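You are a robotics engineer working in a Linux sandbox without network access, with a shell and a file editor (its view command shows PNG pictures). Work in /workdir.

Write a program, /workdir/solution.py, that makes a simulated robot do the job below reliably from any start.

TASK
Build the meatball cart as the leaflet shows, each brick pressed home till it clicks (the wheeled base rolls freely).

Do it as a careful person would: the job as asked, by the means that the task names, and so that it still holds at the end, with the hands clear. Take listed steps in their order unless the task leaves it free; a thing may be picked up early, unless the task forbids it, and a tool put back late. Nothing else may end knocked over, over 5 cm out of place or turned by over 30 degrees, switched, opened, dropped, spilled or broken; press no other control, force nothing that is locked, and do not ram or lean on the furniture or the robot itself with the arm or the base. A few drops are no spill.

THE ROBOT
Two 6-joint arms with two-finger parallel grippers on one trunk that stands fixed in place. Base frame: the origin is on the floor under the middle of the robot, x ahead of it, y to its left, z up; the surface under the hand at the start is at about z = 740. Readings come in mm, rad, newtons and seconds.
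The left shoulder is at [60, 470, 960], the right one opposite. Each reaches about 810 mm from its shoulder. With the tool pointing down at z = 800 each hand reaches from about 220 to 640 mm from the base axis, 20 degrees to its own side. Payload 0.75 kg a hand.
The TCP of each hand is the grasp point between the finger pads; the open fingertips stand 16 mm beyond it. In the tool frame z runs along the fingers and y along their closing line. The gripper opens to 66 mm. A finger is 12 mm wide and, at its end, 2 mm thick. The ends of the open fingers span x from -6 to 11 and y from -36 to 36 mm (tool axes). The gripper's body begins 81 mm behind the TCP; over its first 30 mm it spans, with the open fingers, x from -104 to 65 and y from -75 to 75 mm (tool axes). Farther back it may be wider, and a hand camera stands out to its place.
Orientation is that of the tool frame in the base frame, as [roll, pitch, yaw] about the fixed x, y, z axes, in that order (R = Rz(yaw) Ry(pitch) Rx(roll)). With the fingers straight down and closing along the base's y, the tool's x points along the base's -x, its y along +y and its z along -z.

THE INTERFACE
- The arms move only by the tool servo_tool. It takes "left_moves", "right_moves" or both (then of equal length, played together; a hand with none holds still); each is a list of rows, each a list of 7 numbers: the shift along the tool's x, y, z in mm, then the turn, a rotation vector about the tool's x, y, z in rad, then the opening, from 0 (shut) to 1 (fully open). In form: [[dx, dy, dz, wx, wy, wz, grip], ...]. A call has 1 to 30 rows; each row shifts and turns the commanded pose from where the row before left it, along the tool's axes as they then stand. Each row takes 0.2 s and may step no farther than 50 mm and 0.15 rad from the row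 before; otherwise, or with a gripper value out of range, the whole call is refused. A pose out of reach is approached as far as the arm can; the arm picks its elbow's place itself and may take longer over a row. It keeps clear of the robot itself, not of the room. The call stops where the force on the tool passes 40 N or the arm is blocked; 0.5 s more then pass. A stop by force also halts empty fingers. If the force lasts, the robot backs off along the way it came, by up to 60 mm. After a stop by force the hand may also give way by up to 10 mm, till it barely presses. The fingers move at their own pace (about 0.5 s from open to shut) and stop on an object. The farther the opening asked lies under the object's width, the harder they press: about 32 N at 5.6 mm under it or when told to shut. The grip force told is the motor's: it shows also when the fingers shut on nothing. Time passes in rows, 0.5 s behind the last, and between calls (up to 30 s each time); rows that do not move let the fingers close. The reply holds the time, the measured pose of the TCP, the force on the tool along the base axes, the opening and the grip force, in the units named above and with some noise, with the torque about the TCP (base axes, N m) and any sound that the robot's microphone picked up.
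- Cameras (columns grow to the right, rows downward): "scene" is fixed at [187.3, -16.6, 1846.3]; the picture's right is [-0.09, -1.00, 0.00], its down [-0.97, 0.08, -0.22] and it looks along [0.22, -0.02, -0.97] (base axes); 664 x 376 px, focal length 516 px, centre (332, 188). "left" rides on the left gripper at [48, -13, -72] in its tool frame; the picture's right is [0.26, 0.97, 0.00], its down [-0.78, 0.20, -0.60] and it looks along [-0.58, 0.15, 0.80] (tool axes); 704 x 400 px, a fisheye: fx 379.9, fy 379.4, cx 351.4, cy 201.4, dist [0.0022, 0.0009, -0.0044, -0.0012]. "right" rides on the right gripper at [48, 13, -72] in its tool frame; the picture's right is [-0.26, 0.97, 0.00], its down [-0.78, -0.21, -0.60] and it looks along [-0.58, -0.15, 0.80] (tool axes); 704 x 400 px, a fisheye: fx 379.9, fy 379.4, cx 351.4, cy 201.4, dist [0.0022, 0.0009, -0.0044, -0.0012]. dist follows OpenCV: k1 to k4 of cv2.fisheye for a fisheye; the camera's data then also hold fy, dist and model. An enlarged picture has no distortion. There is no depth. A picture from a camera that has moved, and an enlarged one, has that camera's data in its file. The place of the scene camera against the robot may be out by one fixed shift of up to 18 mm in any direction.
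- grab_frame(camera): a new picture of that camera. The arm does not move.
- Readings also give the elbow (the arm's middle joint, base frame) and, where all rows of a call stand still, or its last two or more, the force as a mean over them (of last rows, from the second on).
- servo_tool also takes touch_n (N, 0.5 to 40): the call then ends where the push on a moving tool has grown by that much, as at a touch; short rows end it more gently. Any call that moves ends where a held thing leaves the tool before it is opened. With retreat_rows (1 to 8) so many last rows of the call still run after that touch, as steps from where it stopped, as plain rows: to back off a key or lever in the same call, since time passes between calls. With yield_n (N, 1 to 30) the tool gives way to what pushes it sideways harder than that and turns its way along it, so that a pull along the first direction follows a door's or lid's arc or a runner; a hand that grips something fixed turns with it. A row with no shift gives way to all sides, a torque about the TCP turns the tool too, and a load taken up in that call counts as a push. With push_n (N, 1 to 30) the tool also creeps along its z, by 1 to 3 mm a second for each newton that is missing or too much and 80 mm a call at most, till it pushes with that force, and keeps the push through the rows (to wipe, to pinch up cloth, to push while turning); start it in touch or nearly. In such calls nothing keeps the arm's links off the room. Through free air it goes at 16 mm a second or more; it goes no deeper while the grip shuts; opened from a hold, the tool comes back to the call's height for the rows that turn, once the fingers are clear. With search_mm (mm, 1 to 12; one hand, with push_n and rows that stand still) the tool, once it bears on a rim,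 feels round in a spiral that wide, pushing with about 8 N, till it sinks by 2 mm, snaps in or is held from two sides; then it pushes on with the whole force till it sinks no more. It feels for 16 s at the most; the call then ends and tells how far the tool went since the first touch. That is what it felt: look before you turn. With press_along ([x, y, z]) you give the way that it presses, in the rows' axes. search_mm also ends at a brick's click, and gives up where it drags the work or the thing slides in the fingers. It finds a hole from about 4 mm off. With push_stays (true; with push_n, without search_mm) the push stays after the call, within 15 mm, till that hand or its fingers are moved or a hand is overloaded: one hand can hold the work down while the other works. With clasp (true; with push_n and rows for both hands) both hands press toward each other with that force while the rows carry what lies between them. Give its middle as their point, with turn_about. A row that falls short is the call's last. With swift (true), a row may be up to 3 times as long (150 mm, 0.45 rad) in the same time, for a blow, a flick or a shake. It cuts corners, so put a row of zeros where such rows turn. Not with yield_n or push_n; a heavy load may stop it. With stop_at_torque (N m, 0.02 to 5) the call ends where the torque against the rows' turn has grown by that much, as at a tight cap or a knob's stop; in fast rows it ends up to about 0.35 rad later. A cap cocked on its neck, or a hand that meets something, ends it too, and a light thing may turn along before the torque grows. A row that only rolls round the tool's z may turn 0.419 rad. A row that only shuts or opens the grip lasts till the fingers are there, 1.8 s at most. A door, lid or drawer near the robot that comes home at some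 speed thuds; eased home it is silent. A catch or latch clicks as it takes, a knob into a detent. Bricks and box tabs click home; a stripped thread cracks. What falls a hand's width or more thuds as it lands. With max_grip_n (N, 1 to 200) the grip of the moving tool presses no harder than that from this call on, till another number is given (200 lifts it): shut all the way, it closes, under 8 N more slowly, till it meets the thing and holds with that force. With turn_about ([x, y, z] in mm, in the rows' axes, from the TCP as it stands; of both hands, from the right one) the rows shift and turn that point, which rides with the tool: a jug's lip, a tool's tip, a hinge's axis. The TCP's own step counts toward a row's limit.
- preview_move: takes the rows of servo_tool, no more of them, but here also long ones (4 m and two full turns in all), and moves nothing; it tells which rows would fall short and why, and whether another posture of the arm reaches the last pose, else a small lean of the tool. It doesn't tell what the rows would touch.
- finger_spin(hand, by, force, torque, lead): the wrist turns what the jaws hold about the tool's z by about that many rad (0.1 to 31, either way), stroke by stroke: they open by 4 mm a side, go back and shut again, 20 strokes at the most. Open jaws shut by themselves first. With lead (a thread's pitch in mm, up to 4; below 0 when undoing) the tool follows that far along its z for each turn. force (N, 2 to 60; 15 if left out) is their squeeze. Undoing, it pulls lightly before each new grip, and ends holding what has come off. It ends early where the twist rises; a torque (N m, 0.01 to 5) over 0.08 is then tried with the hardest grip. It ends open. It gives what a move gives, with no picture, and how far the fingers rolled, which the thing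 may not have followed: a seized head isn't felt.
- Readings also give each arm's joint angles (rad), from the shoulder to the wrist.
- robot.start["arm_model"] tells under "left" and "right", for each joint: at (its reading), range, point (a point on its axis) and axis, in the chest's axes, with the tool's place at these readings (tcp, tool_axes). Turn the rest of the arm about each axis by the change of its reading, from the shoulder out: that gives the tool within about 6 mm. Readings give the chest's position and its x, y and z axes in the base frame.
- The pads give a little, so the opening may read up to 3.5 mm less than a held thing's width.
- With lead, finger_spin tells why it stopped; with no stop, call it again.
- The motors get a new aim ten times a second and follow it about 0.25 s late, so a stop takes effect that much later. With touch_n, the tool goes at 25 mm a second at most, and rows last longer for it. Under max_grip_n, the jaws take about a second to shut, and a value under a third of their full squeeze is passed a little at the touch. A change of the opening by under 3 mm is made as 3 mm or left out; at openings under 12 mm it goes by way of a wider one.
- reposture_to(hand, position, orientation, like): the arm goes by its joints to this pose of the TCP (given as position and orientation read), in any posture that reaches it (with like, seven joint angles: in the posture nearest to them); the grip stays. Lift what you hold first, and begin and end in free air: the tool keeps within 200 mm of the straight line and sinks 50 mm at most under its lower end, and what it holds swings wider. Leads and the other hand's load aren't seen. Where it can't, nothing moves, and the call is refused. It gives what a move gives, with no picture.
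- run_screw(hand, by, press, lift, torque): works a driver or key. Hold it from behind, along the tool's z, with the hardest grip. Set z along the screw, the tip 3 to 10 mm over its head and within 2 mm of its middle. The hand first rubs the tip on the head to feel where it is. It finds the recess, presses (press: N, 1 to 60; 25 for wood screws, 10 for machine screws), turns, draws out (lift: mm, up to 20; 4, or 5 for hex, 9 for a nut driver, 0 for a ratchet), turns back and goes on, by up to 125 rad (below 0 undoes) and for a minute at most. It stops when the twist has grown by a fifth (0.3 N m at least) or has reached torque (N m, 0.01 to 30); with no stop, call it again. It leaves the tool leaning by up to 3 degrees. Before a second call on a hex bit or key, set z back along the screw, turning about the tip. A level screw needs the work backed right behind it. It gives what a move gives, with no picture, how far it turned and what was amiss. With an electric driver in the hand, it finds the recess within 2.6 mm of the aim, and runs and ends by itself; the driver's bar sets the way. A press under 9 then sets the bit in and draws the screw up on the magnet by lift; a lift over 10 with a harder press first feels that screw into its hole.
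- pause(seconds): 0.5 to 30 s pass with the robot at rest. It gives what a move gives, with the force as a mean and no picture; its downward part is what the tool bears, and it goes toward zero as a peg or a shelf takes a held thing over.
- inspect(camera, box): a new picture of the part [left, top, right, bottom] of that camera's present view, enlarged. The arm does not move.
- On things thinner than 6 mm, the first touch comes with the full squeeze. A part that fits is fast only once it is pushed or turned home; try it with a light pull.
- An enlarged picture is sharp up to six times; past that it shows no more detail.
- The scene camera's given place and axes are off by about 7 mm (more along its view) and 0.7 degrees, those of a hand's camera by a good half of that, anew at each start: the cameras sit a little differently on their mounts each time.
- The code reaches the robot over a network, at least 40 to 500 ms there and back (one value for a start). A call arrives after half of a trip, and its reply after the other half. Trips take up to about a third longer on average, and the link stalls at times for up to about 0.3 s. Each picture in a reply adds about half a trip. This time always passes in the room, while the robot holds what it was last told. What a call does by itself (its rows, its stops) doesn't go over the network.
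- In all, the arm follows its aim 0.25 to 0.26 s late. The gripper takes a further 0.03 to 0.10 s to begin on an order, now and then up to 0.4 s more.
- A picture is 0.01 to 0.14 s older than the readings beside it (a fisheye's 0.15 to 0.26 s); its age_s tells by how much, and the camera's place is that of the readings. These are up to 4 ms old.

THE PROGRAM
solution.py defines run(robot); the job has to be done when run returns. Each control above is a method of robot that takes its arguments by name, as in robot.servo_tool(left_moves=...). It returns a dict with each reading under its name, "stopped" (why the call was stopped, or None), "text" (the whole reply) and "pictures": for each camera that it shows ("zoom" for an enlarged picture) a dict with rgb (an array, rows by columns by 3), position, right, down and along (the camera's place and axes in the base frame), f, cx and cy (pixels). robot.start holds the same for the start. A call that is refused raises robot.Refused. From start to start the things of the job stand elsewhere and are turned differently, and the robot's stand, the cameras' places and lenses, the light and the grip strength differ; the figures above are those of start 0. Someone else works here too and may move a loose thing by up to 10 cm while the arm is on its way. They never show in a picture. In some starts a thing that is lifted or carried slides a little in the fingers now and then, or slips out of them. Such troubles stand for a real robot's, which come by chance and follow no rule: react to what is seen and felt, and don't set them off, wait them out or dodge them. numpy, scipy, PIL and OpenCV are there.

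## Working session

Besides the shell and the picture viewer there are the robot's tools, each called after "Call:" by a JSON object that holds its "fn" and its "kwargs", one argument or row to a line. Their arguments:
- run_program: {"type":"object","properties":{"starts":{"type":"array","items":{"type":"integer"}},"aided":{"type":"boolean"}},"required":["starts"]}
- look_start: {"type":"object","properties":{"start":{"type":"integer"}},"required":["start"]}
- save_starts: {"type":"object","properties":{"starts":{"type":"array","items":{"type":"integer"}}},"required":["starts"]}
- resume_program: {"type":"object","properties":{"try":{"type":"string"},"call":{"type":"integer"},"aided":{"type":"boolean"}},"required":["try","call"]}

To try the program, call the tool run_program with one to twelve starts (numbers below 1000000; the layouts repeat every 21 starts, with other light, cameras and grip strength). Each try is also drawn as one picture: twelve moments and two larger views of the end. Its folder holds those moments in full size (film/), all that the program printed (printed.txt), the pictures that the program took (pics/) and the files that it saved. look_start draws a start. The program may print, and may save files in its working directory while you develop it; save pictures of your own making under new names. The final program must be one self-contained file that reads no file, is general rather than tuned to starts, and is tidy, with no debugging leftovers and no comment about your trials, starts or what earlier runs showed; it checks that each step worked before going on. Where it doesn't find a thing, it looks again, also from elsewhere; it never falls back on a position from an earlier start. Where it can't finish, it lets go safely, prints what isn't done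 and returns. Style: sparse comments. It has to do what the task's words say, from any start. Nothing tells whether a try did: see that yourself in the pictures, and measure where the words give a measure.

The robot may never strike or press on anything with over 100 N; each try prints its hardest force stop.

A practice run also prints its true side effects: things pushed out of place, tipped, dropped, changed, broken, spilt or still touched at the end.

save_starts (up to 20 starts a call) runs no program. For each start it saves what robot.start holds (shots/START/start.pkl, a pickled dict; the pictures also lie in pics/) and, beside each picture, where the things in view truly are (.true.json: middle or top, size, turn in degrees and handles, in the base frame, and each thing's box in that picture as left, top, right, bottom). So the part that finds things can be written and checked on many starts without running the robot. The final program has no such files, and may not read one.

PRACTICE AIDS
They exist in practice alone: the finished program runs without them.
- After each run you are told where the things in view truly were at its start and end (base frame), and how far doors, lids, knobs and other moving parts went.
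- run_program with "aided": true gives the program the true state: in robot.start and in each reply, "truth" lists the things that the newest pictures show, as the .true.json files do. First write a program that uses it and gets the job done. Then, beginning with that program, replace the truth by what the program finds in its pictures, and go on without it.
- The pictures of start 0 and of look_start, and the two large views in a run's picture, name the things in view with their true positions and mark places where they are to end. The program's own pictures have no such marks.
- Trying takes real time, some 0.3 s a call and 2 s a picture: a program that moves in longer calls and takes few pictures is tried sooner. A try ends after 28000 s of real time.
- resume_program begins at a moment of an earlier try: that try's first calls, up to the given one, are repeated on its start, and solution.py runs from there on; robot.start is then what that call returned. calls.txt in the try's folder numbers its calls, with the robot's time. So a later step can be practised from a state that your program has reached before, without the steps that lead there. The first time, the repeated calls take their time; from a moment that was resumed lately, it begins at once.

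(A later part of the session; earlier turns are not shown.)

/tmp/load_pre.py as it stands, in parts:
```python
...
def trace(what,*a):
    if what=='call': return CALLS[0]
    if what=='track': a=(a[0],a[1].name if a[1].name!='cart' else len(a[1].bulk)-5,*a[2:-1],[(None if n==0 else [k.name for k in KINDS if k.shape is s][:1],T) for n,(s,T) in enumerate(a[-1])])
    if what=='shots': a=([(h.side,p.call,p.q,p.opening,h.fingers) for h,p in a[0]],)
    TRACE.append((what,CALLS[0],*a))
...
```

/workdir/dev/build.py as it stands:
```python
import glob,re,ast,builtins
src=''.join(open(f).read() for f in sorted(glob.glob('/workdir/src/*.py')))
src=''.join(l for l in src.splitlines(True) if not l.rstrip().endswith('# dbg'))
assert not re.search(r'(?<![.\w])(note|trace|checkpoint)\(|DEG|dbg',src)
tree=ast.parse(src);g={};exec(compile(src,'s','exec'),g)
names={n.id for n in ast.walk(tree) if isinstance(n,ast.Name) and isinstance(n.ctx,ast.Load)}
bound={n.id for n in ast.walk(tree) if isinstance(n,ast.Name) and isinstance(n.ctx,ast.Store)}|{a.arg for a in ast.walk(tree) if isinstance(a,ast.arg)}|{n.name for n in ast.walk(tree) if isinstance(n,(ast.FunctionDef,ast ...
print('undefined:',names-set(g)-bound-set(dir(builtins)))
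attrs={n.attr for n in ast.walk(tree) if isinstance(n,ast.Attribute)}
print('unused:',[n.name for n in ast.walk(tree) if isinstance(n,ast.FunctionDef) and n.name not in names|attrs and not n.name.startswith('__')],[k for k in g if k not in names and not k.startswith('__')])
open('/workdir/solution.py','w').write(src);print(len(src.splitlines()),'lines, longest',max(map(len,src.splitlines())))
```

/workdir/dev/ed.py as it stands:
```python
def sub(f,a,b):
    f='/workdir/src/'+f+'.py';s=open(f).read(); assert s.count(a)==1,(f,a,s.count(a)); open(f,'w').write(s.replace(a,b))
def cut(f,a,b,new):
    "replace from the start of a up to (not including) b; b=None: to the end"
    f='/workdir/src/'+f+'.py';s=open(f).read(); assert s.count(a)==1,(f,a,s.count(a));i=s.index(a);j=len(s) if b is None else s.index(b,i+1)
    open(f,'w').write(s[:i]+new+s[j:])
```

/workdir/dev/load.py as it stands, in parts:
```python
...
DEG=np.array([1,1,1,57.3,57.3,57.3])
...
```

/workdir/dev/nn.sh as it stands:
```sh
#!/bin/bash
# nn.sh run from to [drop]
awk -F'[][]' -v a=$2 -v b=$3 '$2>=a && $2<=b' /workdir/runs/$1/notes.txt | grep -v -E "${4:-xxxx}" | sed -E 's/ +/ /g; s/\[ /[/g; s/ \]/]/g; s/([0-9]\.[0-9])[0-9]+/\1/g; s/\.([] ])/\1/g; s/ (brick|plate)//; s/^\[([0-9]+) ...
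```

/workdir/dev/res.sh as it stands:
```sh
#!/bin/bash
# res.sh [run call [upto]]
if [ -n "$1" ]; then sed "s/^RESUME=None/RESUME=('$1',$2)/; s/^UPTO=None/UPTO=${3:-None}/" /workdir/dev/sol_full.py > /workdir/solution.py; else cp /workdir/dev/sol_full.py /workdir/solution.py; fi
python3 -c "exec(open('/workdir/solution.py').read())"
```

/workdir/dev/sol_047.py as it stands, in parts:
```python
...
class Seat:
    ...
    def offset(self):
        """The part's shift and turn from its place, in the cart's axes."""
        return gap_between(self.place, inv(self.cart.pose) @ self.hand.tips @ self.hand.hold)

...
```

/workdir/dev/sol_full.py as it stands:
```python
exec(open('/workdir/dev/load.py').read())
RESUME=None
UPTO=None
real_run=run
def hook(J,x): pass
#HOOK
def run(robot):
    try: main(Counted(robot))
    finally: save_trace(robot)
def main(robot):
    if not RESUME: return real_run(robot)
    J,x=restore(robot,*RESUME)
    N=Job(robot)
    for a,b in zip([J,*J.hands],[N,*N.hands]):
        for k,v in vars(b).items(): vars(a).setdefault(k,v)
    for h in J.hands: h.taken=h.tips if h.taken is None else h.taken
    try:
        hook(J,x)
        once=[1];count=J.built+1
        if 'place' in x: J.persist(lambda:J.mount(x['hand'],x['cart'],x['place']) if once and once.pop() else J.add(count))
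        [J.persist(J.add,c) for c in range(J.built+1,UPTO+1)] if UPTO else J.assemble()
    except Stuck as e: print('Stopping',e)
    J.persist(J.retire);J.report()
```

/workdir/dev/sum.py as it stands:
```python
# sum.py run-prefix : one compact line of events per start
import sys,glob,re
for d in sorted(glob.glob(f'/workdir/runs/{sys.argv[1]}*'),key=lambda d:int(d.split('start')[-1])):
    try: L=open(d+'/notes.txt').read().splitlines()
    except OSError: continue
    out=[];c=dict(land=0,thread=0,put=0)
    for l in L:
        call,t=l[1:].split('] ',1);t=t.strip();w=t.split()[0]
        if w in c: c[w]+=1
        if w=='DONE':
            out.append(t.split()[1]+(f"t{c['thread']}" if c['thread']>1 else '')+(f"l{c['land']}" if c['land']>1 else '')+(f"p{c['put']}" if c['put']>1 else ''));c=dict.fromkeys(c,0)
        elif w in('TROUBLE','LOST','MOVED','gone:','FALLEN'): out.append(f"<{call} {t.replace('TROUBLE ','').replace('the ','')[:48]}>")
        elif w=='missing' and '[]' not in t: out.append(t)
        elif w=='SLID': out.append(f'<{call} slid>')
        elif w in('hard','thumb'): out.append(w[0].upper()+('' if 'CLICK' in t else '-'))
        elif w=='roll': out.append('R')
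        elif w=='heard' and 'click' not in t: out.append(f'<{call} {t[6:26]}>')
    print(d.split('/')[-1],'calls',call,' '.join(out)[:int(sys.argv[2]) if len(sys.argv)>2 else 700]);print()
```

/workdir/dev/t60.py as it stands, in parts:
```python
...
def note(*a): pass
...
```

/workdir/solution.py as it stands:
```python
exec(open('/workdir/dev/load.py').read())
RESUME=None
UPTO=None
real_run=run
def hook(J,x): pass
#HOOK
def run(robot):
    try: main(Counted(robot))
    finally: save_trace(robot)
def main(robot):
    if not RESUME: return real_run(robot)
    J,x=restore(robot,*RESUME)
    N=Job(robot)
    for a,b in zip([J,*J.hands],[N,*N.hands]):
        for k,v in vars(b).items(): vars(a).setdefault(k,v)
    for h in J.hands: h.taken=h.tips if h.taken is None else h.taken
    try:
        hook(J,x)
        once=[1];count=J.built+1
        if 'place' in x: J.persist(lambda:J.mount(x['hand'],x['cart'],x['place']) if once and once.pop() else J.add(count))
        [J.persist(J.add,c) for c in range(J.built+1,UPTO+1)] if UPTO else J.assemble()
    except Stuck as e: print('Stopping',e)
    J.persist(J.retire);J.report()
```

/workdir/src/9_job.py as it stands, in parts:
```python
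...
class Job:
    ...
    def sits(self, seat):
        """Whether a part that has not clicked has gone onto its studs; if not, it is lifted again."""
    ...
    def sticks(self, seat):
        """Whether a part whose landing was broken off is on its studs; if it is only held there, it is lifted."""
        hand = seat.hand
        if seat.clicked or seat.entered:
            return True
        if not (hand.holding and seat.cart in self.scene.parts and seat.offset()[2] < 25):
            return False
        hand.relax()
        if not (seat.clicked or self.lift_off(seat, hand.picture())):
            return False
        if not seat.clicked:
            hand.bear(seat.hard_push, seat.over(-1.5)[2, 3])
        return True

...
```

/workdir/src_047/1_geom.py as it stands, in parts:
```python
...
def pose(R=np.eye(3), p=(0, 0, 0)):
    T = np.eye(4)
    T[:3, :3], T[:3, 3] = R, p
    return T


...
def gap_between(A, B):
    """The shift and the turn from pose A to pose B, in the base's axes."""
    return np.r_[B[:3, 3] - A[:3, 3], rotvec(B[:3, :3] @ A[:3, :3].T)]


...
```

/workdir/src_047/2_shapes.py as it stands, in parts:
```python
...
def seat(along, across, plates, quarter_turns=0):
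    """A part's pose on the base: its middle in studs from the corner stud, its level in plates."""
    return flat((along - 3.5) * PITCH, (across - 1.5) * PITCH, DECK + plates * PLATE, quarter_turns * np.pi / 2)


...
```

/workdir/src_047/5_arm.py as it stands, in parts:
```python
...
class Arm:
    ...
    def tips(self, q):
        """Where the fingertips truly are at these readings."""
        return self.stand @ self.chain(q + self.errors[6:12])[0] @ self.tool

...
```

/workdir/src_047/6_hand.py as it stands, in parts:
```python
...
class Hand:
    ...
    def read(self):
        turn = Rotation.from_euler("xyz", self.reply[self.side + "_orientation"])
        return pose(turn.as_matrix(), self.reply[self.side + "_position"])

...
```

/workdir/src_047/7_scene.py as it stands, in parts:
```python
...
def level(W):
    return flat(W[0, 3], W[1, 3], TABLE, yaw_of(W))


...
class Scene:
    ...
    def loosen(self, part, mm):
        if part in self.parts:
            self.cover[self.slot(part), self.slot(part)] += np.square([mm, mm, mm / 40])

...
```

Call:
{"fn": "run_program", "kwargs": {
  "starts": [72]
}}

```text
start 72: the program ran to its end; ended at 1479 s after 791 calls; force stops 0; side effects: none; picture: runs/049_start72/film.png
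truly, at the start (base frame, mm): dark grey wheeled base middle [562.0, 401.0, 758.0], turned -78.0 degrees; blue two-by-four brick middle [409.0, -99.0, 752.0], turned -7.0 degrees; blue two-by-four brick middle [285.0, 200.0, 752.0], turned -165.0 degrees; white one-by-four brick middle [437.0, 564.0, 752.0], turned 148.0 degrees; light green round brick middle [429.0, -377.0, 752.0], turned 68.0 degrees; yellow three-by-four building plate middle [285.0, -22.0, 745.0], turned 91.0 degrees; yellow three-by-four building plate middle [341.0, 396.0, 745.0], turned -48.0 degrees; grey round brick middle [304.0, -279.0, 752.0], turned 131.0 degrees; black two-by-two building plate middle [350.0, 48.0, 745.0], turned 85.0 degrees; orange two-by-two brick middle [507.0, -15.0, 752.0], turned 158.0 degrees; white round brick middle [297.0, -379.0, 752.0], turned 27.0 degrees; red round brick middle [321.0, 261.0, 752.0], turned 48.0 degrees; brown round brick middle [224.0, -75.0, 752.0], turned -160.0 degrees; white one-by-four window frame middle [330.0, 128.0, 761.0], turned -143.0 degrees; white one-by-four window frame middle [458.0, 102.0, 761.0], turned -46.0 degrees; red two-by-eight building plate middle [462.0, -214.0, 745.0], turned -35.0 degrees
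truly, at the end (base frame, mm): dark grey wheeled base middle [533.0, 483.0, 758.0], turned 23.0 degrees; blue two-by-four brick middle [577.0, 502.0, 784.0], turned -67.0 degrees; blue two-by-four brick middle [488.0, 465.0, 784.0], turned 113.0 degrees; white one-by-four brick middle [542.0, 461.0, 784.0], turned -157.0 degrees; light green round brick middle [526.0, 498.0, 784.0], turned -157.0 degrees; yellow three-by-four building plate middle [569.0, 499.0, 796.0], turned -67.0 degrees; yellow three-by-four building plate middle [496.0, 468.0, 797.0], turned -67.0 degrees; grey round brick middle [526.0, 498.0, 803.0], turned -157.0 degrees; black two-by-two building plate middle [526.0, 498.0, 816.0], turned -157.0 degrees; orange two-by-two brick middle [503.0, 471.0, 809.0], turned -157.0 degrees; white round brick middle [568.0, 481.0, 809.0], turned 113.0 degrees; red round brick middle [520.0, 452.0, 809.0], turned 24.0 degrees; brown round brick middle [546.0, 515.0, 809.0], turned 41.0 degrees; white one-by-four window frame middle [481.0, 462.0, 819.0], turned 113.0 degrees; white one-by-four window frame middle [584.0, 505.0, 819.0], turned -67.0 degrees; red two-by-eight building plate middle [533.0, 483.0, 841.0], turned -157.0 degrees
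The cart is built, and every part has clicked.
```

```bash
cd /workdir; python3 dev/sum.py 049; grep -n "STICKS\|adopt" runs/049_start72/notes.txt; n=$(grep "mount red 2x8" runs/049_start72/notes.txt | head -1 | sed 's/\[\([0-9]*\)\].*/\1/'); bash dev/nn.sh 049_start72 $((n-8)) $((n+45)) 'look'
```

```text
049_start72 calls 789 0p2 1l3 2 3 H T- 4 H T- 5l3 6l2 7l4 8 9 10 11 12t2l2 13 14 15 <692 slid> H 16 R 17 18

643 pick red 2x8 left [319 18] cost 1 tilt -0.0 off 0 z 0.8 open 45.6 
647 at [-0.7 -1.0 1.2] [-5 9 5]
648 shut 30.8 32.7
650 held 0.7 217 [0.3 -0.0 0.1 -0.0 0.0 -0.0] | slid 0.7 
650 mount red 2x8 gate 4.3 [0 0 0] roll -0.3
652 held 0.8 241 [0.3 0.0 0.1 -0.2 0.2 -0.1] | slid 0.8 
654 held 0.8 245 [0.3 -0 0.1 -0.2 0.2 -0.1] | slid 0.8 
659 heard click
659 land [1.5 -0.1 2.8] 9.6 -> [0.3 -0.0 -0.0] 11.7 CLICK
660 home [-0.4 -0.0 -0.3] 21.1
664 DONE 14 red 2x8 loose 0 cpu 84
664 pick white 2x2 left [400 269] cost 0 tilt -0.0 off 0 z 6.2 open 45.6 
667 at [-0.3 -0.1 0.7] [1 -1 5]
668 shut 30.4 32.9
670 held 0.8 111 [-0.5 -0.0 0.1 -0.1 -0.4 0.2] | slid 0.8 
670 mount white 2x2 gate 4.3 [0 0 0] roll -0.3
672 held 0.7 104 [-0.5 -0.0 0.1 -0.1 -0.2 0.1] | slid 0.7 
674 held 0.8 109 [-0.5 -0.0 0.1 -0.1 -0.2 0.1] | slid 0.8 
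679 heard click
679 land [1.5 -0.0 3.5] 8.2 -> [-0.3 -0.1 0.1] 14.1 CLICK
681 home [-1.0 -0.0 -0.0] 21.3
685 DONE 15 white 2x2 loose 0 cpu 86
685 pick red sloped left [466 339] cost 1 tilt -0.0 off 0 z 6.2 open 45.6 
688 at [0.3 2.3 -1.3] [-3 1 4]
689 at [0.1 1.0 -0.2] [-3 2 5]
690 shut 30.4 32.8
692 held 0.5 58 [-0.0 -0.0 0.3 -0.0 0.1 -0.1] | slid 0.7 [0.5 0.0 -0.7 0.0 6.3 0.3]
692 SLID [0.5 0.0 -0.7 0.0 6.3 0.3]
692 mount red sloped gate 19.2 [-1 0 0] roll -0.4
694 held 0.7 79 [0.2 0.0 0.1 0.2 -0.5 -0.0] | slid 0.8 
```

```bash
cd /workdir && cat > dev/hook72.py <<'E'
ENTERED=True
def hook(J,x):
    for h in J.hands:
        h.reply=h.robot.start;h.aim=h.q+h.leads.mean(0);h.goal=h.q;h.adrift=True
    h,cart=x['hand'],x['cart']
    old=cart.pose;cart.pose=level(h.tips@h.hold@inv(x['place']));J.scene.loosen(cart,5)
    note('hook',gap_between(old,cart.pose)*DEG,h.opening,h.force,h.holding,(h.tips@h.hold)[2,3]-(cart.pose@x['place'])[2,3])
    def engage(seat):
        del J.engage
        seat.entered=ENTERED
        J.sits(seat)
    J.engage=engage
E
bash dev/res.sh 049_start72 650 && python3 - <<'E'
s=open('/workdir/solution.py').read().replace('#HOOK',"exec(open('/workdir/dev/hook72.py').read())")
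open('/workdir/solution.py','w').write(s)
E
ls runs/049_start72/ck_650.pkl
```

```text
runs/049_start72/ck_650.pkl
```

Call:
{"fn": "resume_program", "kwargs": {
  "try": "048_start72",
  "call": 639
}}

```text
start 72: the program crashed; ended at 1201 s after 0 calls; force stops 0; side effects: gerobak is still touched; gerobak is still touched; picture: runs/050_start72/film.png
truly, at the start (base frame, mm): dark grey wheeled base middle [562.0, 401.0, 758.0], turned -78.0 degrees; blue two-by-four brick middle [409.0, -99.0, 752.0], turned -7.0 degrees; blue two-by-four brick middle [285.0, 200.0, 752.0], turned -165.0 degrees; white one-by-four brick middle [437.0, 564.0, 752.0], turned 148.0 degrees; light green round brick middle [429.0, -377.0, 752.0], turned 68.0 degrees; yellow three-by-four building plate middle [285.0, -22.0, 745.0], turned 91.0 degrees; yellow three-by-four building plate middle [341.0, 396.0, 745.0], turned -48.0 degrees; grey round brick middle [304.0, -279.0, 752.0], turned 131.0 degrees; black two-by-two building plate middle [350.0, 48.0, 745.0], turned 85.0 degrees; orange two-by-two brick middle [507.0, -15.0, 752.0], turned 158.0 degrees; white round brick middle [297.0, -379.0, 752.0], turned 27.0 degrees; red round brick middle [321.0, 261.0, 752.0], turned 48.0 degrees; brown round brick middle [224.0, -75.0, 752.0], turned -160.0 degrees; white one-by-four window frame middle [330.0, 128.0, 761.0], turned -143.0 degrees; white one-by-four window frame middle [458.0, 102.0, 761.0], turned -46.0 degrees; red two-by-eight building plate middle [462.0, -214.0, 745.0], turned -35.0 degrees
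truly, at the end (base frame, mm): dark grey wheeled base middle [524.0, 484.0, 758.0], turned 25.0 degrees; blue two-by-four brick middle [568.0, 504.0, 784.0], turned -65.0 degrees; blue two-by-four brick middle [481.0, 463.0, 784.0], turned 115.0 degrees; white one-by-four brick middle [534.0, 462.0, 784.0], turned -155.0 degrees; light green round brick middle [517.0, 498.0, 784.0], turned 115.0 degrees; yellow three-by-four building plate middle [560.0, 501.0, 796.0], turned -65.0 degrees; yellow three-by-four building plate middle [488.0, 466.0, 796.0], turned -65.0 degrees; grey round brick middle [517.0, 498.0, 803.0], turned -155.0 degrees; black two-by-two building plate middle [517.0, 498.0, 816.0], turned -155.0 degrees; orange two-by-two brick middle [495.0, 470.0, 809.0], turned -155.0 degrees; red round brick middle [513.0, 452.0, 809.0], turned 26.0 degrees; brown round brick middle [536.0, 515.0, 809.0], turned 44.0 degrees; white one-by-four window frame middle [473.0, 460.0, 819.0], turned 115.0 degrees; white one-by-four window frame middle [575.0, 508.0, 819.0], turned 115.0 degrees; red two-by-eight building plate middle [524.0, 484.0, 843.0], turned -155.0 degrees; red two-by-three sloped brick middle [465.0, 340.0, 752.0], turned -92.0 degrees
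Traceback (most recent call last):
  File "solution.py", line 8, in run
    try: main(Counted(robot))
         ~~~~^^^^^^^^^^^^^^^^
  File "solution.py", line 20, in main
    if 'place' in x: J.persist(lambda:J.mount(x['hand'],x['cart'],x['place']) if once and once.pop() else J.add(count))
                     ~~~~~~~~~^^^^^^^^^^^^^^^^^^^^^^^^^^^^^^^^^^^^^^^^^^^^^^^^^^^^^^^^^^^^^^^^^^^^^^^^^^^^^^^^^^^^^^^^^
  File "/workdir/src/9_job.py", line 664, in persist
    if action(*args):
       ~~~~~~^^^^^^^
  File "solution.py", line 20, in <lambda>
    if 'place' in x: J.persist(lambda:J.mount(x['hand'],x['cart'],x['place']) if once and once.pop() else J.add(count))
                                      ~~~~~~~^^^^^^^^^^^^^^^^^^^^^^^^^^^^^^^^
  File "/workdir/src/9_job.py", line 520, in mount
    checkpoint(self, locals())  # dbg
    ~~~~~~~~~~^^^^^^^^^^^^^^^^
  File "<string>", line 73, in checkpoint
AttributeError: Can't get local object 'hook.<locals>.engage'
```

```bash
cd /workdir && python3 - <<'E'
s=open('dev/hook72.py').read()
s=s[:s.index('    def engage')]+'''    real=Job.engage
    def engage(self,seat):
        Job.engage=real
        seat.entered=ENTERED
        self.sits(seat)
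    Job.engage=engage
'''
open('dev/hook72.py','w').write(s)
E
cat runs/050_start72/notes.txt
```

```text
[650] hook [-6.92  2.57  0.    0.    0.    2.75] 26.6 [-1.3 -1.2  2.5] False -20.378819272639703
[650] mount red 2x8 plate gate 4.3 [0. 0. 0.] roll -0.39
```

Call:
{"fn": "resume_program", "kwargs": {
  "try": "048_start72",
  "call": 639
}}

```text
start 72: the program ran to its end; ended at 2016 s after 480 calls; force stops 11, the hardest at 52 N; side effects: none; picture: runs/051_start72/film.png
truly, at the start (base frame, mm): dark grey wheeled base middle [562.0, 401.0, 758.0], turned -78.0 degrees; blue two-by-four brick middle [409.0, -99.0, 752.0], turned -7.0 degrees; blue two-by-four brick middle [285.0, 200.0, 752.0], turned -165.0 degrees; white one-by-four brick middle [437.0, 564.0, 752.0], turned 148.0 degrees; light green round brick middle [429.0, -377.0, 752.0], turned 68.0 degrees; yellow three-by-four building plate middle [285.0, -22.0, 745.0], turned 91.0 degrees; yellow three-by-four building plate middle [341.0, 396.0, 745.0], turned -48.0 degrees; grey round brick middle [304.0, -279.0, 752.0], turned 131.0 degrees; black two-by-two building plate middle [350.0, 48.0, 745.0], turned 85.0 degrees; orange two-by-two brick middle [507.0, -15.0, 752.0], turned 158.0 degrees; white round brick middle [297.0, -379.0, 752.0], turned 27.0 degrees; red round brick middle [321.0, 261.0, 752.0], turned 48.0 degrees; brown round brick middle [224.0, -75.0, 752.0], turned -160.0 degrees; white one-by-four window frame middle [330.0, 128.0, 761.0], turned -143.0 degrees; white one-by-four window frame middle [458.0, 102.0, 761.0], turned -46.0 degrees; red two-by-eight building plate middle [462.0, -214.0, 745.0], turned -35.0 degrees
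truly, at the end (base frame, mm): dark grey wheeled base middle [530.0, 490.0, 758.0], turned 26.0 degrees; blue two-by-four brick middle [486.0, 469.0, 784.0], turned 115.0 degrees; white one-by-four brick middle [540.0, 468.0, 784.0], turned -154.0 degrees; yellow three-by-four building plate middle [566.0, 507.0, 796.0], turned -64.0 degrees; yellow three-by-four building plate middle [493.0, 473.0, 796.0], turned -64.0 degrees; black two-by-two building plate middle [523.0, 505.0, 816.0], turned -155.0 degrees; white round brick middle [565.0, 489.0, 809.0], turned 116.0 degrees; red round brick middle [518.0, 458.0, 809.0], turned 26.0 degrees; white one-by-four window frame middle [479.0, 466.0, 819.0], turned 116.0 degrees; white one-by-four window frame middle [580.0, 514.0, 819.0], turned 116.0 degrees; red two-by-eight building plate middle [529.0, 490.0, 841.0], turned -154.0 degrees; red two-by-three sloped brick middle [493.0, 473.0, 854.0], turned -154.0 degrees; red two-by-three sloped brick middle [566.0, 507.0, 854.0], turned 26.0 degrees; white two-by-two brick middle [529.0, 490.0, 854.0], turned -154.0 degrees; yellow round brick middle [529.0, 490.0, 873.0], turned 26.0 degrees; toy wheel middle [468.0, 505.0, 754.0], turned to -11.3 degrees (shut 0.0, open 360.0)
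truly, parts that move: toy wheel turns from 0 (shut) to 360 (open) degrees: -87.9 at the start, -87.9 to 79.2 on the way, -11.3 at the end
Not done: 1 of the parts came loose and did not click again.
```

```bash
cd /workdir; python3 dev/sum.py 051 1500; bash dev/nn.sh 051_start72 650 760 'look|held' | head -60
```

```text
051_start72 calls 1128 T- T- T- T <721 MOVED white 2x2 brick 16> <721 white 2x2 brick needs another grip> <757 pop> <773 pop> H- <795 pop> H- H <840 pop> T 15l7 <859 slid> <877 pop> T 16 <911 pop> <914 slid> H- T- T- T- <985 red sloped brick has come off> <987 FALLEN 0.98 38 [623. 540. 759.] 1.57> <989 gone: red sloped brick [624. 540.] 989> <989 red sloped brick was not where it had been> <991 FALLEN> <993 FALLEN 0.84 85 [572. 506. 841.] 0.08> T- T- T- 17 T- 18 T- T- T-

650 hook [-6.9 2.5 0 0 0 2.7] 26.6 [-1.3 -1.2 2.5] False -20.3
650 mount red 2x8 gate 4.3 [0 0 0] roll -0.3
651 STICKS False True 26.6 [4.7 -1.0 -20.3]
655 weak 0.5 1.0 318
668 thumb [0 0 102] [0.5 0.3 2.2] [-5.2 -0.3 0.1] 
683 thumb [43 -0 102] [2.1 0.2 3.1] [-6.3 -0.3 -0.8] 
699 thumb [-43 0 102] [-0.0 -0 0.4] [-2.8 -0.9 1.5] 
714 heard click
714 thumb [0 0 102] [2.0 0.7 2.1] [-6.7 -1.3 -0.2] CLICK
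717 pick white 2x2 left [400 269] cost 0 tilt -0.0 off 0 z 6.2 open 45.6 
721 weak 0.2 0.9 42
721 MOVED white 2x2 16
721 found: white 2x2 [400 269] -> [413 259] 0.9 721
721 TROUBLE the white 2x2 needs another grip
721 pick white 2x2 left [413 259] cost 1 tilt -0.0 off 0 z 6.2 open 45.6 
724 at [-0.1 -1.7 0.2] [0 -1 4]
725 shut 30.4 33.3
727 mount white 2x2 gate 4.3 [0 0 0] roll -0.3
740 land [2.2 -0.0 5.6] 9.8 -> [2.1 -0.0 5.5] 19.7 
741 eased [2.4 -0.0 5.6] 11.4 
742 seen [1.2 0.5 5.8 -0.3 -0.6 0.1] 0.5 221
745 along 0.2 17831
749 land [3.6 -0.6 5.5] 10.1 -> [3.7 -0.6 5.4] 18.1 
750 eased [2.2 -0.8 5.7] 4.6 
751 seen [0.9 -0.0 5.8 -0.3 -0.5 0.3] 0.5 234
754 along 0.2 17837
757 heard pop
759 land [0.2 0.0 5.9] 10.5 -> [2.0 -0.2 5.6] 19.7 
760 eased [2.3 -0.2 5.6] 8.3 
```

```bash
cd /workdir && bash dev/nn.sh 051_start72 655 1130 'look|held|weak|eased|along| at |shut' | sed -n '1,8p;22,200p' | cut -c1-100; python3 - <<'E'
import pickle
T=pickle.load(open('/workdir/runs/051_start72/trace.pkl','rb'))['trace']
for t in T:
    if t[0]=='reply' and (660<=t[1]<=668 or 706<=t[1]<=715):
        r=t[3];print(t[1],r['left_position'],r['left_contact_force'],r.get('heard'),str(r['stopped'])[:70])
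E
```

```text
668 thumb [0 0 102] [0.5 0.3 2.2] [-5.2 -0.3 0.1] 
683 thumb [43 -0 102] [2.1 0.2 3.1] [-6.3 -0.3 -0.8] 
699 thumb [-43 0 102] [-0.0 -0 0.4] [-2.8 -0.9 1.5] 
714 heard click
714 thumb [0 0 102] [2.0 0.7 2.1] [-6.7 -1.3 -0.2] CLICK
717 pick white 2x2 left [400 269] cost 0 tilt -0.0 off 0 z 6.2 open 45.6 
721 MOVED white 2x2 16
721 found: white 2x2 [400 269] -> [413 259] 0.9 721
776 heard click
778 hard [-0.9 -1.5 6.1] 8.3 -> [-3.3 -1.3 4.6] 32.6 
780 seen [-1.1 -0.9 5.5 -0.0 -1.5 -0.1] 0.5 246
792 land [1.6 0.4 5.5] 9.2 -> [1.8 0.5 5.4] 18.5 
794 seen [-0.2 0.8 5.6 -0.3 -0.6 0.3] 0.5 229
795 heard pop
796 CAME UP
799 heard click
799 hard [5.8 -2.2 15.2] 3.4 -> [1.9 -0.2 5.4] 9.3 
801 seen [1.2 0.1 5.5 -0.4 -0.5 -0.1] 0.5 243
811 land [1.6 0.3 5.6] 9.3 -> [2.7 0.2 5.4] 19.4 
813 seen [-1.1 0.7 5.7 -0.2 -0.7 0.3] 0.5 230
822 land [2.6 -0.2 5.4] 10.8 -> [2.5 -0.1 5.3] 18.1 
824 seen [0.6 0.2 5.6 -0.1 -0.6 0.2] 0.5 233
834 land [1.1 -0.5 4.4] 9.4 -> [-0.7 -0.4 1.2] 23.0 
836 seen [-0.2 0.0 1.7 -0.3 -0.4 0.0] 0.5 238
839 heard click
839 hard [-0 -0.4 1.3] 8.3 -> [-0.3 -0.4 1.0] 30.0 CLICK
839 home [0 -0.4 1.0] 30.0
840 heard pop
849 heard click
850 thumb [0 0 121.2] [2.2 -0.1 1.5] [0.4 -0.4 21.1] CLICK
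853 DONE 15 white 2x2 loose 0 cpu 9
853 pick red sloped left [466 339] cost 1 tilt -0.0 off 0 z 6.2 open 45.6 
859 SLID [2.2 -0 -1.2 0.1 1.6 -0.1]
859 mount red sloped gate 19.2 [-1 0 0] roll -0.4
866 thread [-5.3 2.7 11.2 0.1 0.6 -0.2] [-6 -1 3]
873 heard click
873 land [6.4 0.0 4.8] 6.0 -> [5.8 0.1 1.6] 18.5 CLICK
875 home [-0.0 0.1 1.5] 29.0
877 heard pop
884 heard click
886 thumb [-26 -0 121.2] [1 0.9 0.8] [5.2 0.1 23] CLICK
889 DONE 16 red sloped loose 0 cpu 12
889 pick red sloped left [417 164] cost 2 tilt -0.0 off 0 z 6.2 open 45.6 
895 mount red sloped gate 19.2 [1 0 0] roll -0.3
905 thread [1.6 -1.0 14.9 -0.0 0.3 -0.0] [23 3 -2]
911 heard pop
912 land [-0.4 0.0 7.2] -1.8 -> [-6.0 -0.1 3.1] 23.3 
914 SLID [-0.9 0.0 -0.7 -0.1 -8.1 -0.0]
914 seen [4.1 -0.5 1.3 0.8 -1.2 -0.2] 0.4 89
916 CAME UP
918 heard click
918 hard [-3.4 1.2 1.0] -1.1 -> [-4.9 1.1 -0.2] 3.3 
920 seen [2.9 -0.2 -0.5 0.1 -1.5 -0.5] 0.4 94
923 CAME UP
948 thumb [26 0 121.2] [-2.2 -0.2 -0.3] [-3.8 -0.9 -0.6] 
964 thumb [26 0 121.2] [-0.0 -0.3 0.0] [-3.8 -0.7 -0.1] 
978 thumb [26 0 121.2] [0.0 0.1 -0.1] [-5.3 -1.4 -1.6] 
985 there? -143
985 TROUBLE the red sloped has come off
987 FALLEN 0.9 38 [623 540 759] 1.5
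987 adopt? [52.6 33.6 -85.6 91.6 -35.0 -68.7]
987 pick red sloped left [624 540] cost 24 tilt -1.6 off 0 z 2.8 open 61.6 ASTRAY
989 gone: red sloped [624 540] 989
989 TROUBLE the red sloped was not where it had been
991 FALLEN
993 FALLEN 0.8 85 [572 506 841] 0.0
993 adopt? [0.9 -1.4 -0.5 1.4 -4.0 0.0]
1003 thumb [26 0 121.2] [-0.4 -0.5 0.1] [-0.2 -0.8 38.1] 
1019 thumb [-26 -0 121.2] [0.0 -0.1 0.0] [0.4 -0.2 -0.4] 
1034 thumb [0 0 121.2] [-0.5 -0.5 -0.1] [-3.6 -0.6 -0.7] 
1037 DONE 17 red sloped loose 1 cpu 43
1037 pick yellow round right [226 -134] cost 2 tilt -0.0 off 0 z 6.2 open 45.6 
1047 put yellow round [270 0] 0.0
1050 down [1.8 -0.0 0.1 0.0 -0.2 -0.1] [-4.9 -9.7 9.7]
1054 pick yellow round left [268 1] cost 0 tilt -0.0 off 0 z 6.2 open 45.6 
1064 mount yellow round gate 4.3 [0 0 0] roll -0.3
1072 heard click
1072 land [1.2 -0.1 2.6] 6.3 -> [-0.0 0.1 -0.6] 10.3 CLICK
1073 home [-0.4 0.1 -0.8] 20.4
1086 thumb [0 0 140.4] [-0.0 0.0 0.2] [-3 -0.3 -1] 
1089 DONE 18 yellow round loose 1 cpu 48
1100 thumb [0 0 140.4] [-0.6 0.4 -0.4] [3 0.5 37.5] 
1111 thumb [26 0 121.2] [-0.4 0.0 -0.0] [-4 -0.6 -1.8] 
1125 thumb [-26 -0 121.2] [-0.5 -0.5 -0.4] [-6.2 -0.9 38.1] 
660 [528.0, 486.0, 873.7] [0.7, 0.6, 4.4] None None
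661 [526.4, 485.4, 871.6] [1.2, -0.2, 5.1] None None
662 [526.6, 485.9, 860.6] [5.8, -0.4, 8.2] None None
663 [527.7, 486.2, 860.7] [2.5, -0.1, 13.7] None None
664 [527.4, 486.1, 860.6] [-2.7, 0.1, 20.3] None None
665 [527.4, 486.2, 860.5] [2.8, 0.0, 27.2] None None
666 [527.0, 486.2, 860.4] [5.3, 0.3, 34.6] None None
667 [526.4, 485.8, 860.4] [0.5, -0.6, 36.3] None None
668 [526.7, 486.7, 861.2] [-5.2, -0.3, 0.1] None stopped in row 2 (left hand): the force on the tool passed its limit a
706 [536.6, 489.6, 870.9] [1.4, 0.3, 4.0] None None
707 [533.7, 489.9, 870.7] [0.7, -0.6, 4.6] None None
708 [533.8, 490.0, 860.7] [0.5, -0.2, 7.2] None None
709 [535.1, 490.8, 860.6] [6.5, 0.7, 15.7] None None
710 [534.9, 490.7, 860.6] [1.7, -0.1, 19.9] None None
711 [534.7, 490.7, 860.5] [5.3, 0.9, 28.8] None None
712 [534.8, 490.6, 860.4] [3.4, 0.5, 35.2] None None
713 [534.7, 490.6, 860.4] [-0.4, 0.2, 36.9] None None
714 [534.4, 490.3, 860.9] [-6.7, -1.3, -0.2] click stopped in row 2 (left hand): the force on the tool passed its limit a
715 [535.2, 490.7, 861.6] [2.0, 0.9, -5.2] None None
```

```bash
cd /workdir && for f in runs/03[5-9]*/notes.txt runs/04*/notes.txt; do grep -B4 -E "TROUBLE (the .* is not seen in the fingers|the grip is lost)" $f | grep -v "look\|TROUBLE" | grep -E "hard|land|eased|held|seen" | tail -3 | sed -E "s/ +/ /g; s/([0-9]\.[0-9])[0-9]+/\1/g; s|^|$(basename $(dirname $f)) |" | cut -c1-135; done | head -40
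```

```text
037_start21 [68] held 0.6 328 [-1.3 0.0 -1.6 0.2 -0.0 -0.0] | slid 0.6 
038_start22 [343] held 0.7 203 [ 0.5 -0.0 0.2 -0.2 0.0 0. ] | slid 0.7 
041_start34 [572] eased [ 5.6 -1.8 2.9] 7.7 
041_start34 [573] held 0.2 9 [ 0.1 -0.2 0.0 -0.2 -0.0 -0.1] | slid 0.4 [ 4.3 0.0 -0.3 -0.2 23.3 -0.0]
041_start34 [578] held 0.2 10 [ 0.5 -0.0 0.0 -0.0 -0.1 -0.0] | slid 0.4 [ 4.8 -0.0 -0.5 -0.3 24.4 -0.0]
041_start37 [522] held 0.3 30 [ 0.1 -0.1 0.1 0.0 0.4 -1.1] | slid 0.4 [ 2.1 -0.3 -0.3 -0. 5.5 0.3]
041_start40 [766] held 0.1 52 [-0.3 -0.8 -0.1 -0.1 -0.3 -0.1 ] | slid 0.3 [-4.2 -0.6 -7.1 -0.1 -4.7 -0.6]
041_start40 [771] held 0.1 51 [-0.0 -0.8 -0.2 -0.3 -0.3 -0.0] | slid 0.3 [-4.2 -0.5 -6.9 -0.1 -5.1 -0.5]
041_start42 [597] held 0.3 57 [ 0.1 0.0 -0.0 0.1 -0.2 0.6] | slid 0.4 
044_start33 [594] eased [-4.8 5.8 -6.9] 0.5 
044_start33 [595] held 0.1 6 [-0.9 -0.0 -0.1 -0.0 0.1 0.0] | slid 0.3 [ 1.7 -0.0 -6.1 -0.0 0.1 0.0]
044_start33 [600] held 0.1 6 [-0.8 0.0 -0.1 0.0 0.2 0.0] | slid 0.3 [ 1.8 0.0 -5.8 0.0 -1.2 0. ]
045_start49 [585] held 0.1 26 [ 0.0 0.3 -0.1 0.2 -0.0 -0.9 ] | slid 0.3 [ 1.5 0.1 1.3 0.2 -8.2 -0.5]
045_start49 [590] held 0.1 25 [ 0.4 -0.1 -0.0 -0.1 -0.2 -0.0] | slid 0.3 [-6.9 -0.1 0.3 -0.2 -7.3 0.6]
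```

```bash
cd /workdir && python3 - <<'E'
exec(open('/workdir/dev/ed.py').read())
sub('9_job','''        if seat.clicked or seat.entered:
            return True
        if not (hand.holding and seat.cart in self.scene.parts and seat.offset()[2] < 25):
            return False
''','''        if seat.clicked or not hand.holding:
            return seat.clicked or seat.entered
        if seat.cart not in self.scene.parts or seat.offset()[2] > 25:
            return False
''')
sub('9_job','''"""Whether a part whose landing was broken off is on its studs; if it is only held there, it is lifted."""''','''"""Whether a part whose landing was broken off is on its studs; one that only rests on them is lifted."""''')
E
python3 dev/build.py && cp solution.py dev/sol_052.py && diff dev/sol_047.py solution.py; grep -c "dbg\|note(\|trace(\|open(" solution.py
```

```text
undefined: set()
unused: [] []
2449 lines, longest 120
1802a1803
>         self.entered = False  # whether the part was on its studs at the last look
2059c2060
<         hand.set_grip(min(hand.grasp.width + 2 * min(gap, hand.grasp.gaps[0]), OPEN))
---
>         hand.set_grip(min(max(hand.grasp.width, hand.opening) + 2 * min(gap, hand.grasp.gaps[0]), OPEN))
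2132c2133,2134
<         if square and offset[2] < min(4, seat.perch + 0.1) or self.lift_off(seat, hand.pic):
---
>         seat.entered = square and offset[2] < min(4, seat.perch + 0.1)
>         if seat.entered or self.lift_off(seat, hand.pic):
2151a2154,2168
>         seat.entered = True
>         return True
> 
>     def sticks(self, seat):
>         """Whether a part whose landing was broken off is on its studs; one that only rests on them is lifted."""
>         hand = seat.hand
>         if seat.clicked or not hand.holding:
>             return seat.clicked or seat.entered
>         if seat.cart not in self.scene.parts or seat.offset()[2] > 25:
>             return False
>         hand.relax()
>         if not (seat.clicked or self.lift_off(seat, hand.picture())):
>             return False
>         if not seat.clicked:
>             hand.bear(seat.hard_push, seat.over(-1.5)[2, 3])
2254,2257c2271
<             near = hand.holding and cart in self.scene.parts and seat.offset()[2] < 25
<             if near and not seat.clicked:
<                 hand.relax()
<             if not (seat.clicked or near and self.lift_off(seat, hand.picture())):
---
>             if not self.sticks(seat):
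2259,2260d2272
<             if not seat.clicked:
<                 hand.bear(seat.hard_push, seat.over(-1.5)[2, 3])
2266c2278
<             self.release(hand, 2, 30)
---
>             self.release(hand, 2, 30 + excess(-2, seat.offset()[2]))
2287a2300,2307
>     def adopt(self, cart, parts, place):
>         """Counts a part as built on that has left the fingers, but sits on its studs. Tells if there is one."""
>         for part in parts:
>             if np.abs((cart.pose @ place - part.pose)[:3, 3]).max() < 3 and tilt_of(part.pose) < 0.1:
>                 self.scene.remove(part)
>                 self.set_built(cart, self.built + 1)
>                 return True
> 
2315c2335
<         if self.pops > self.heeded:
---
>         if self.pops > self.heeded or self.adopt(cart, parts, place):
1
```

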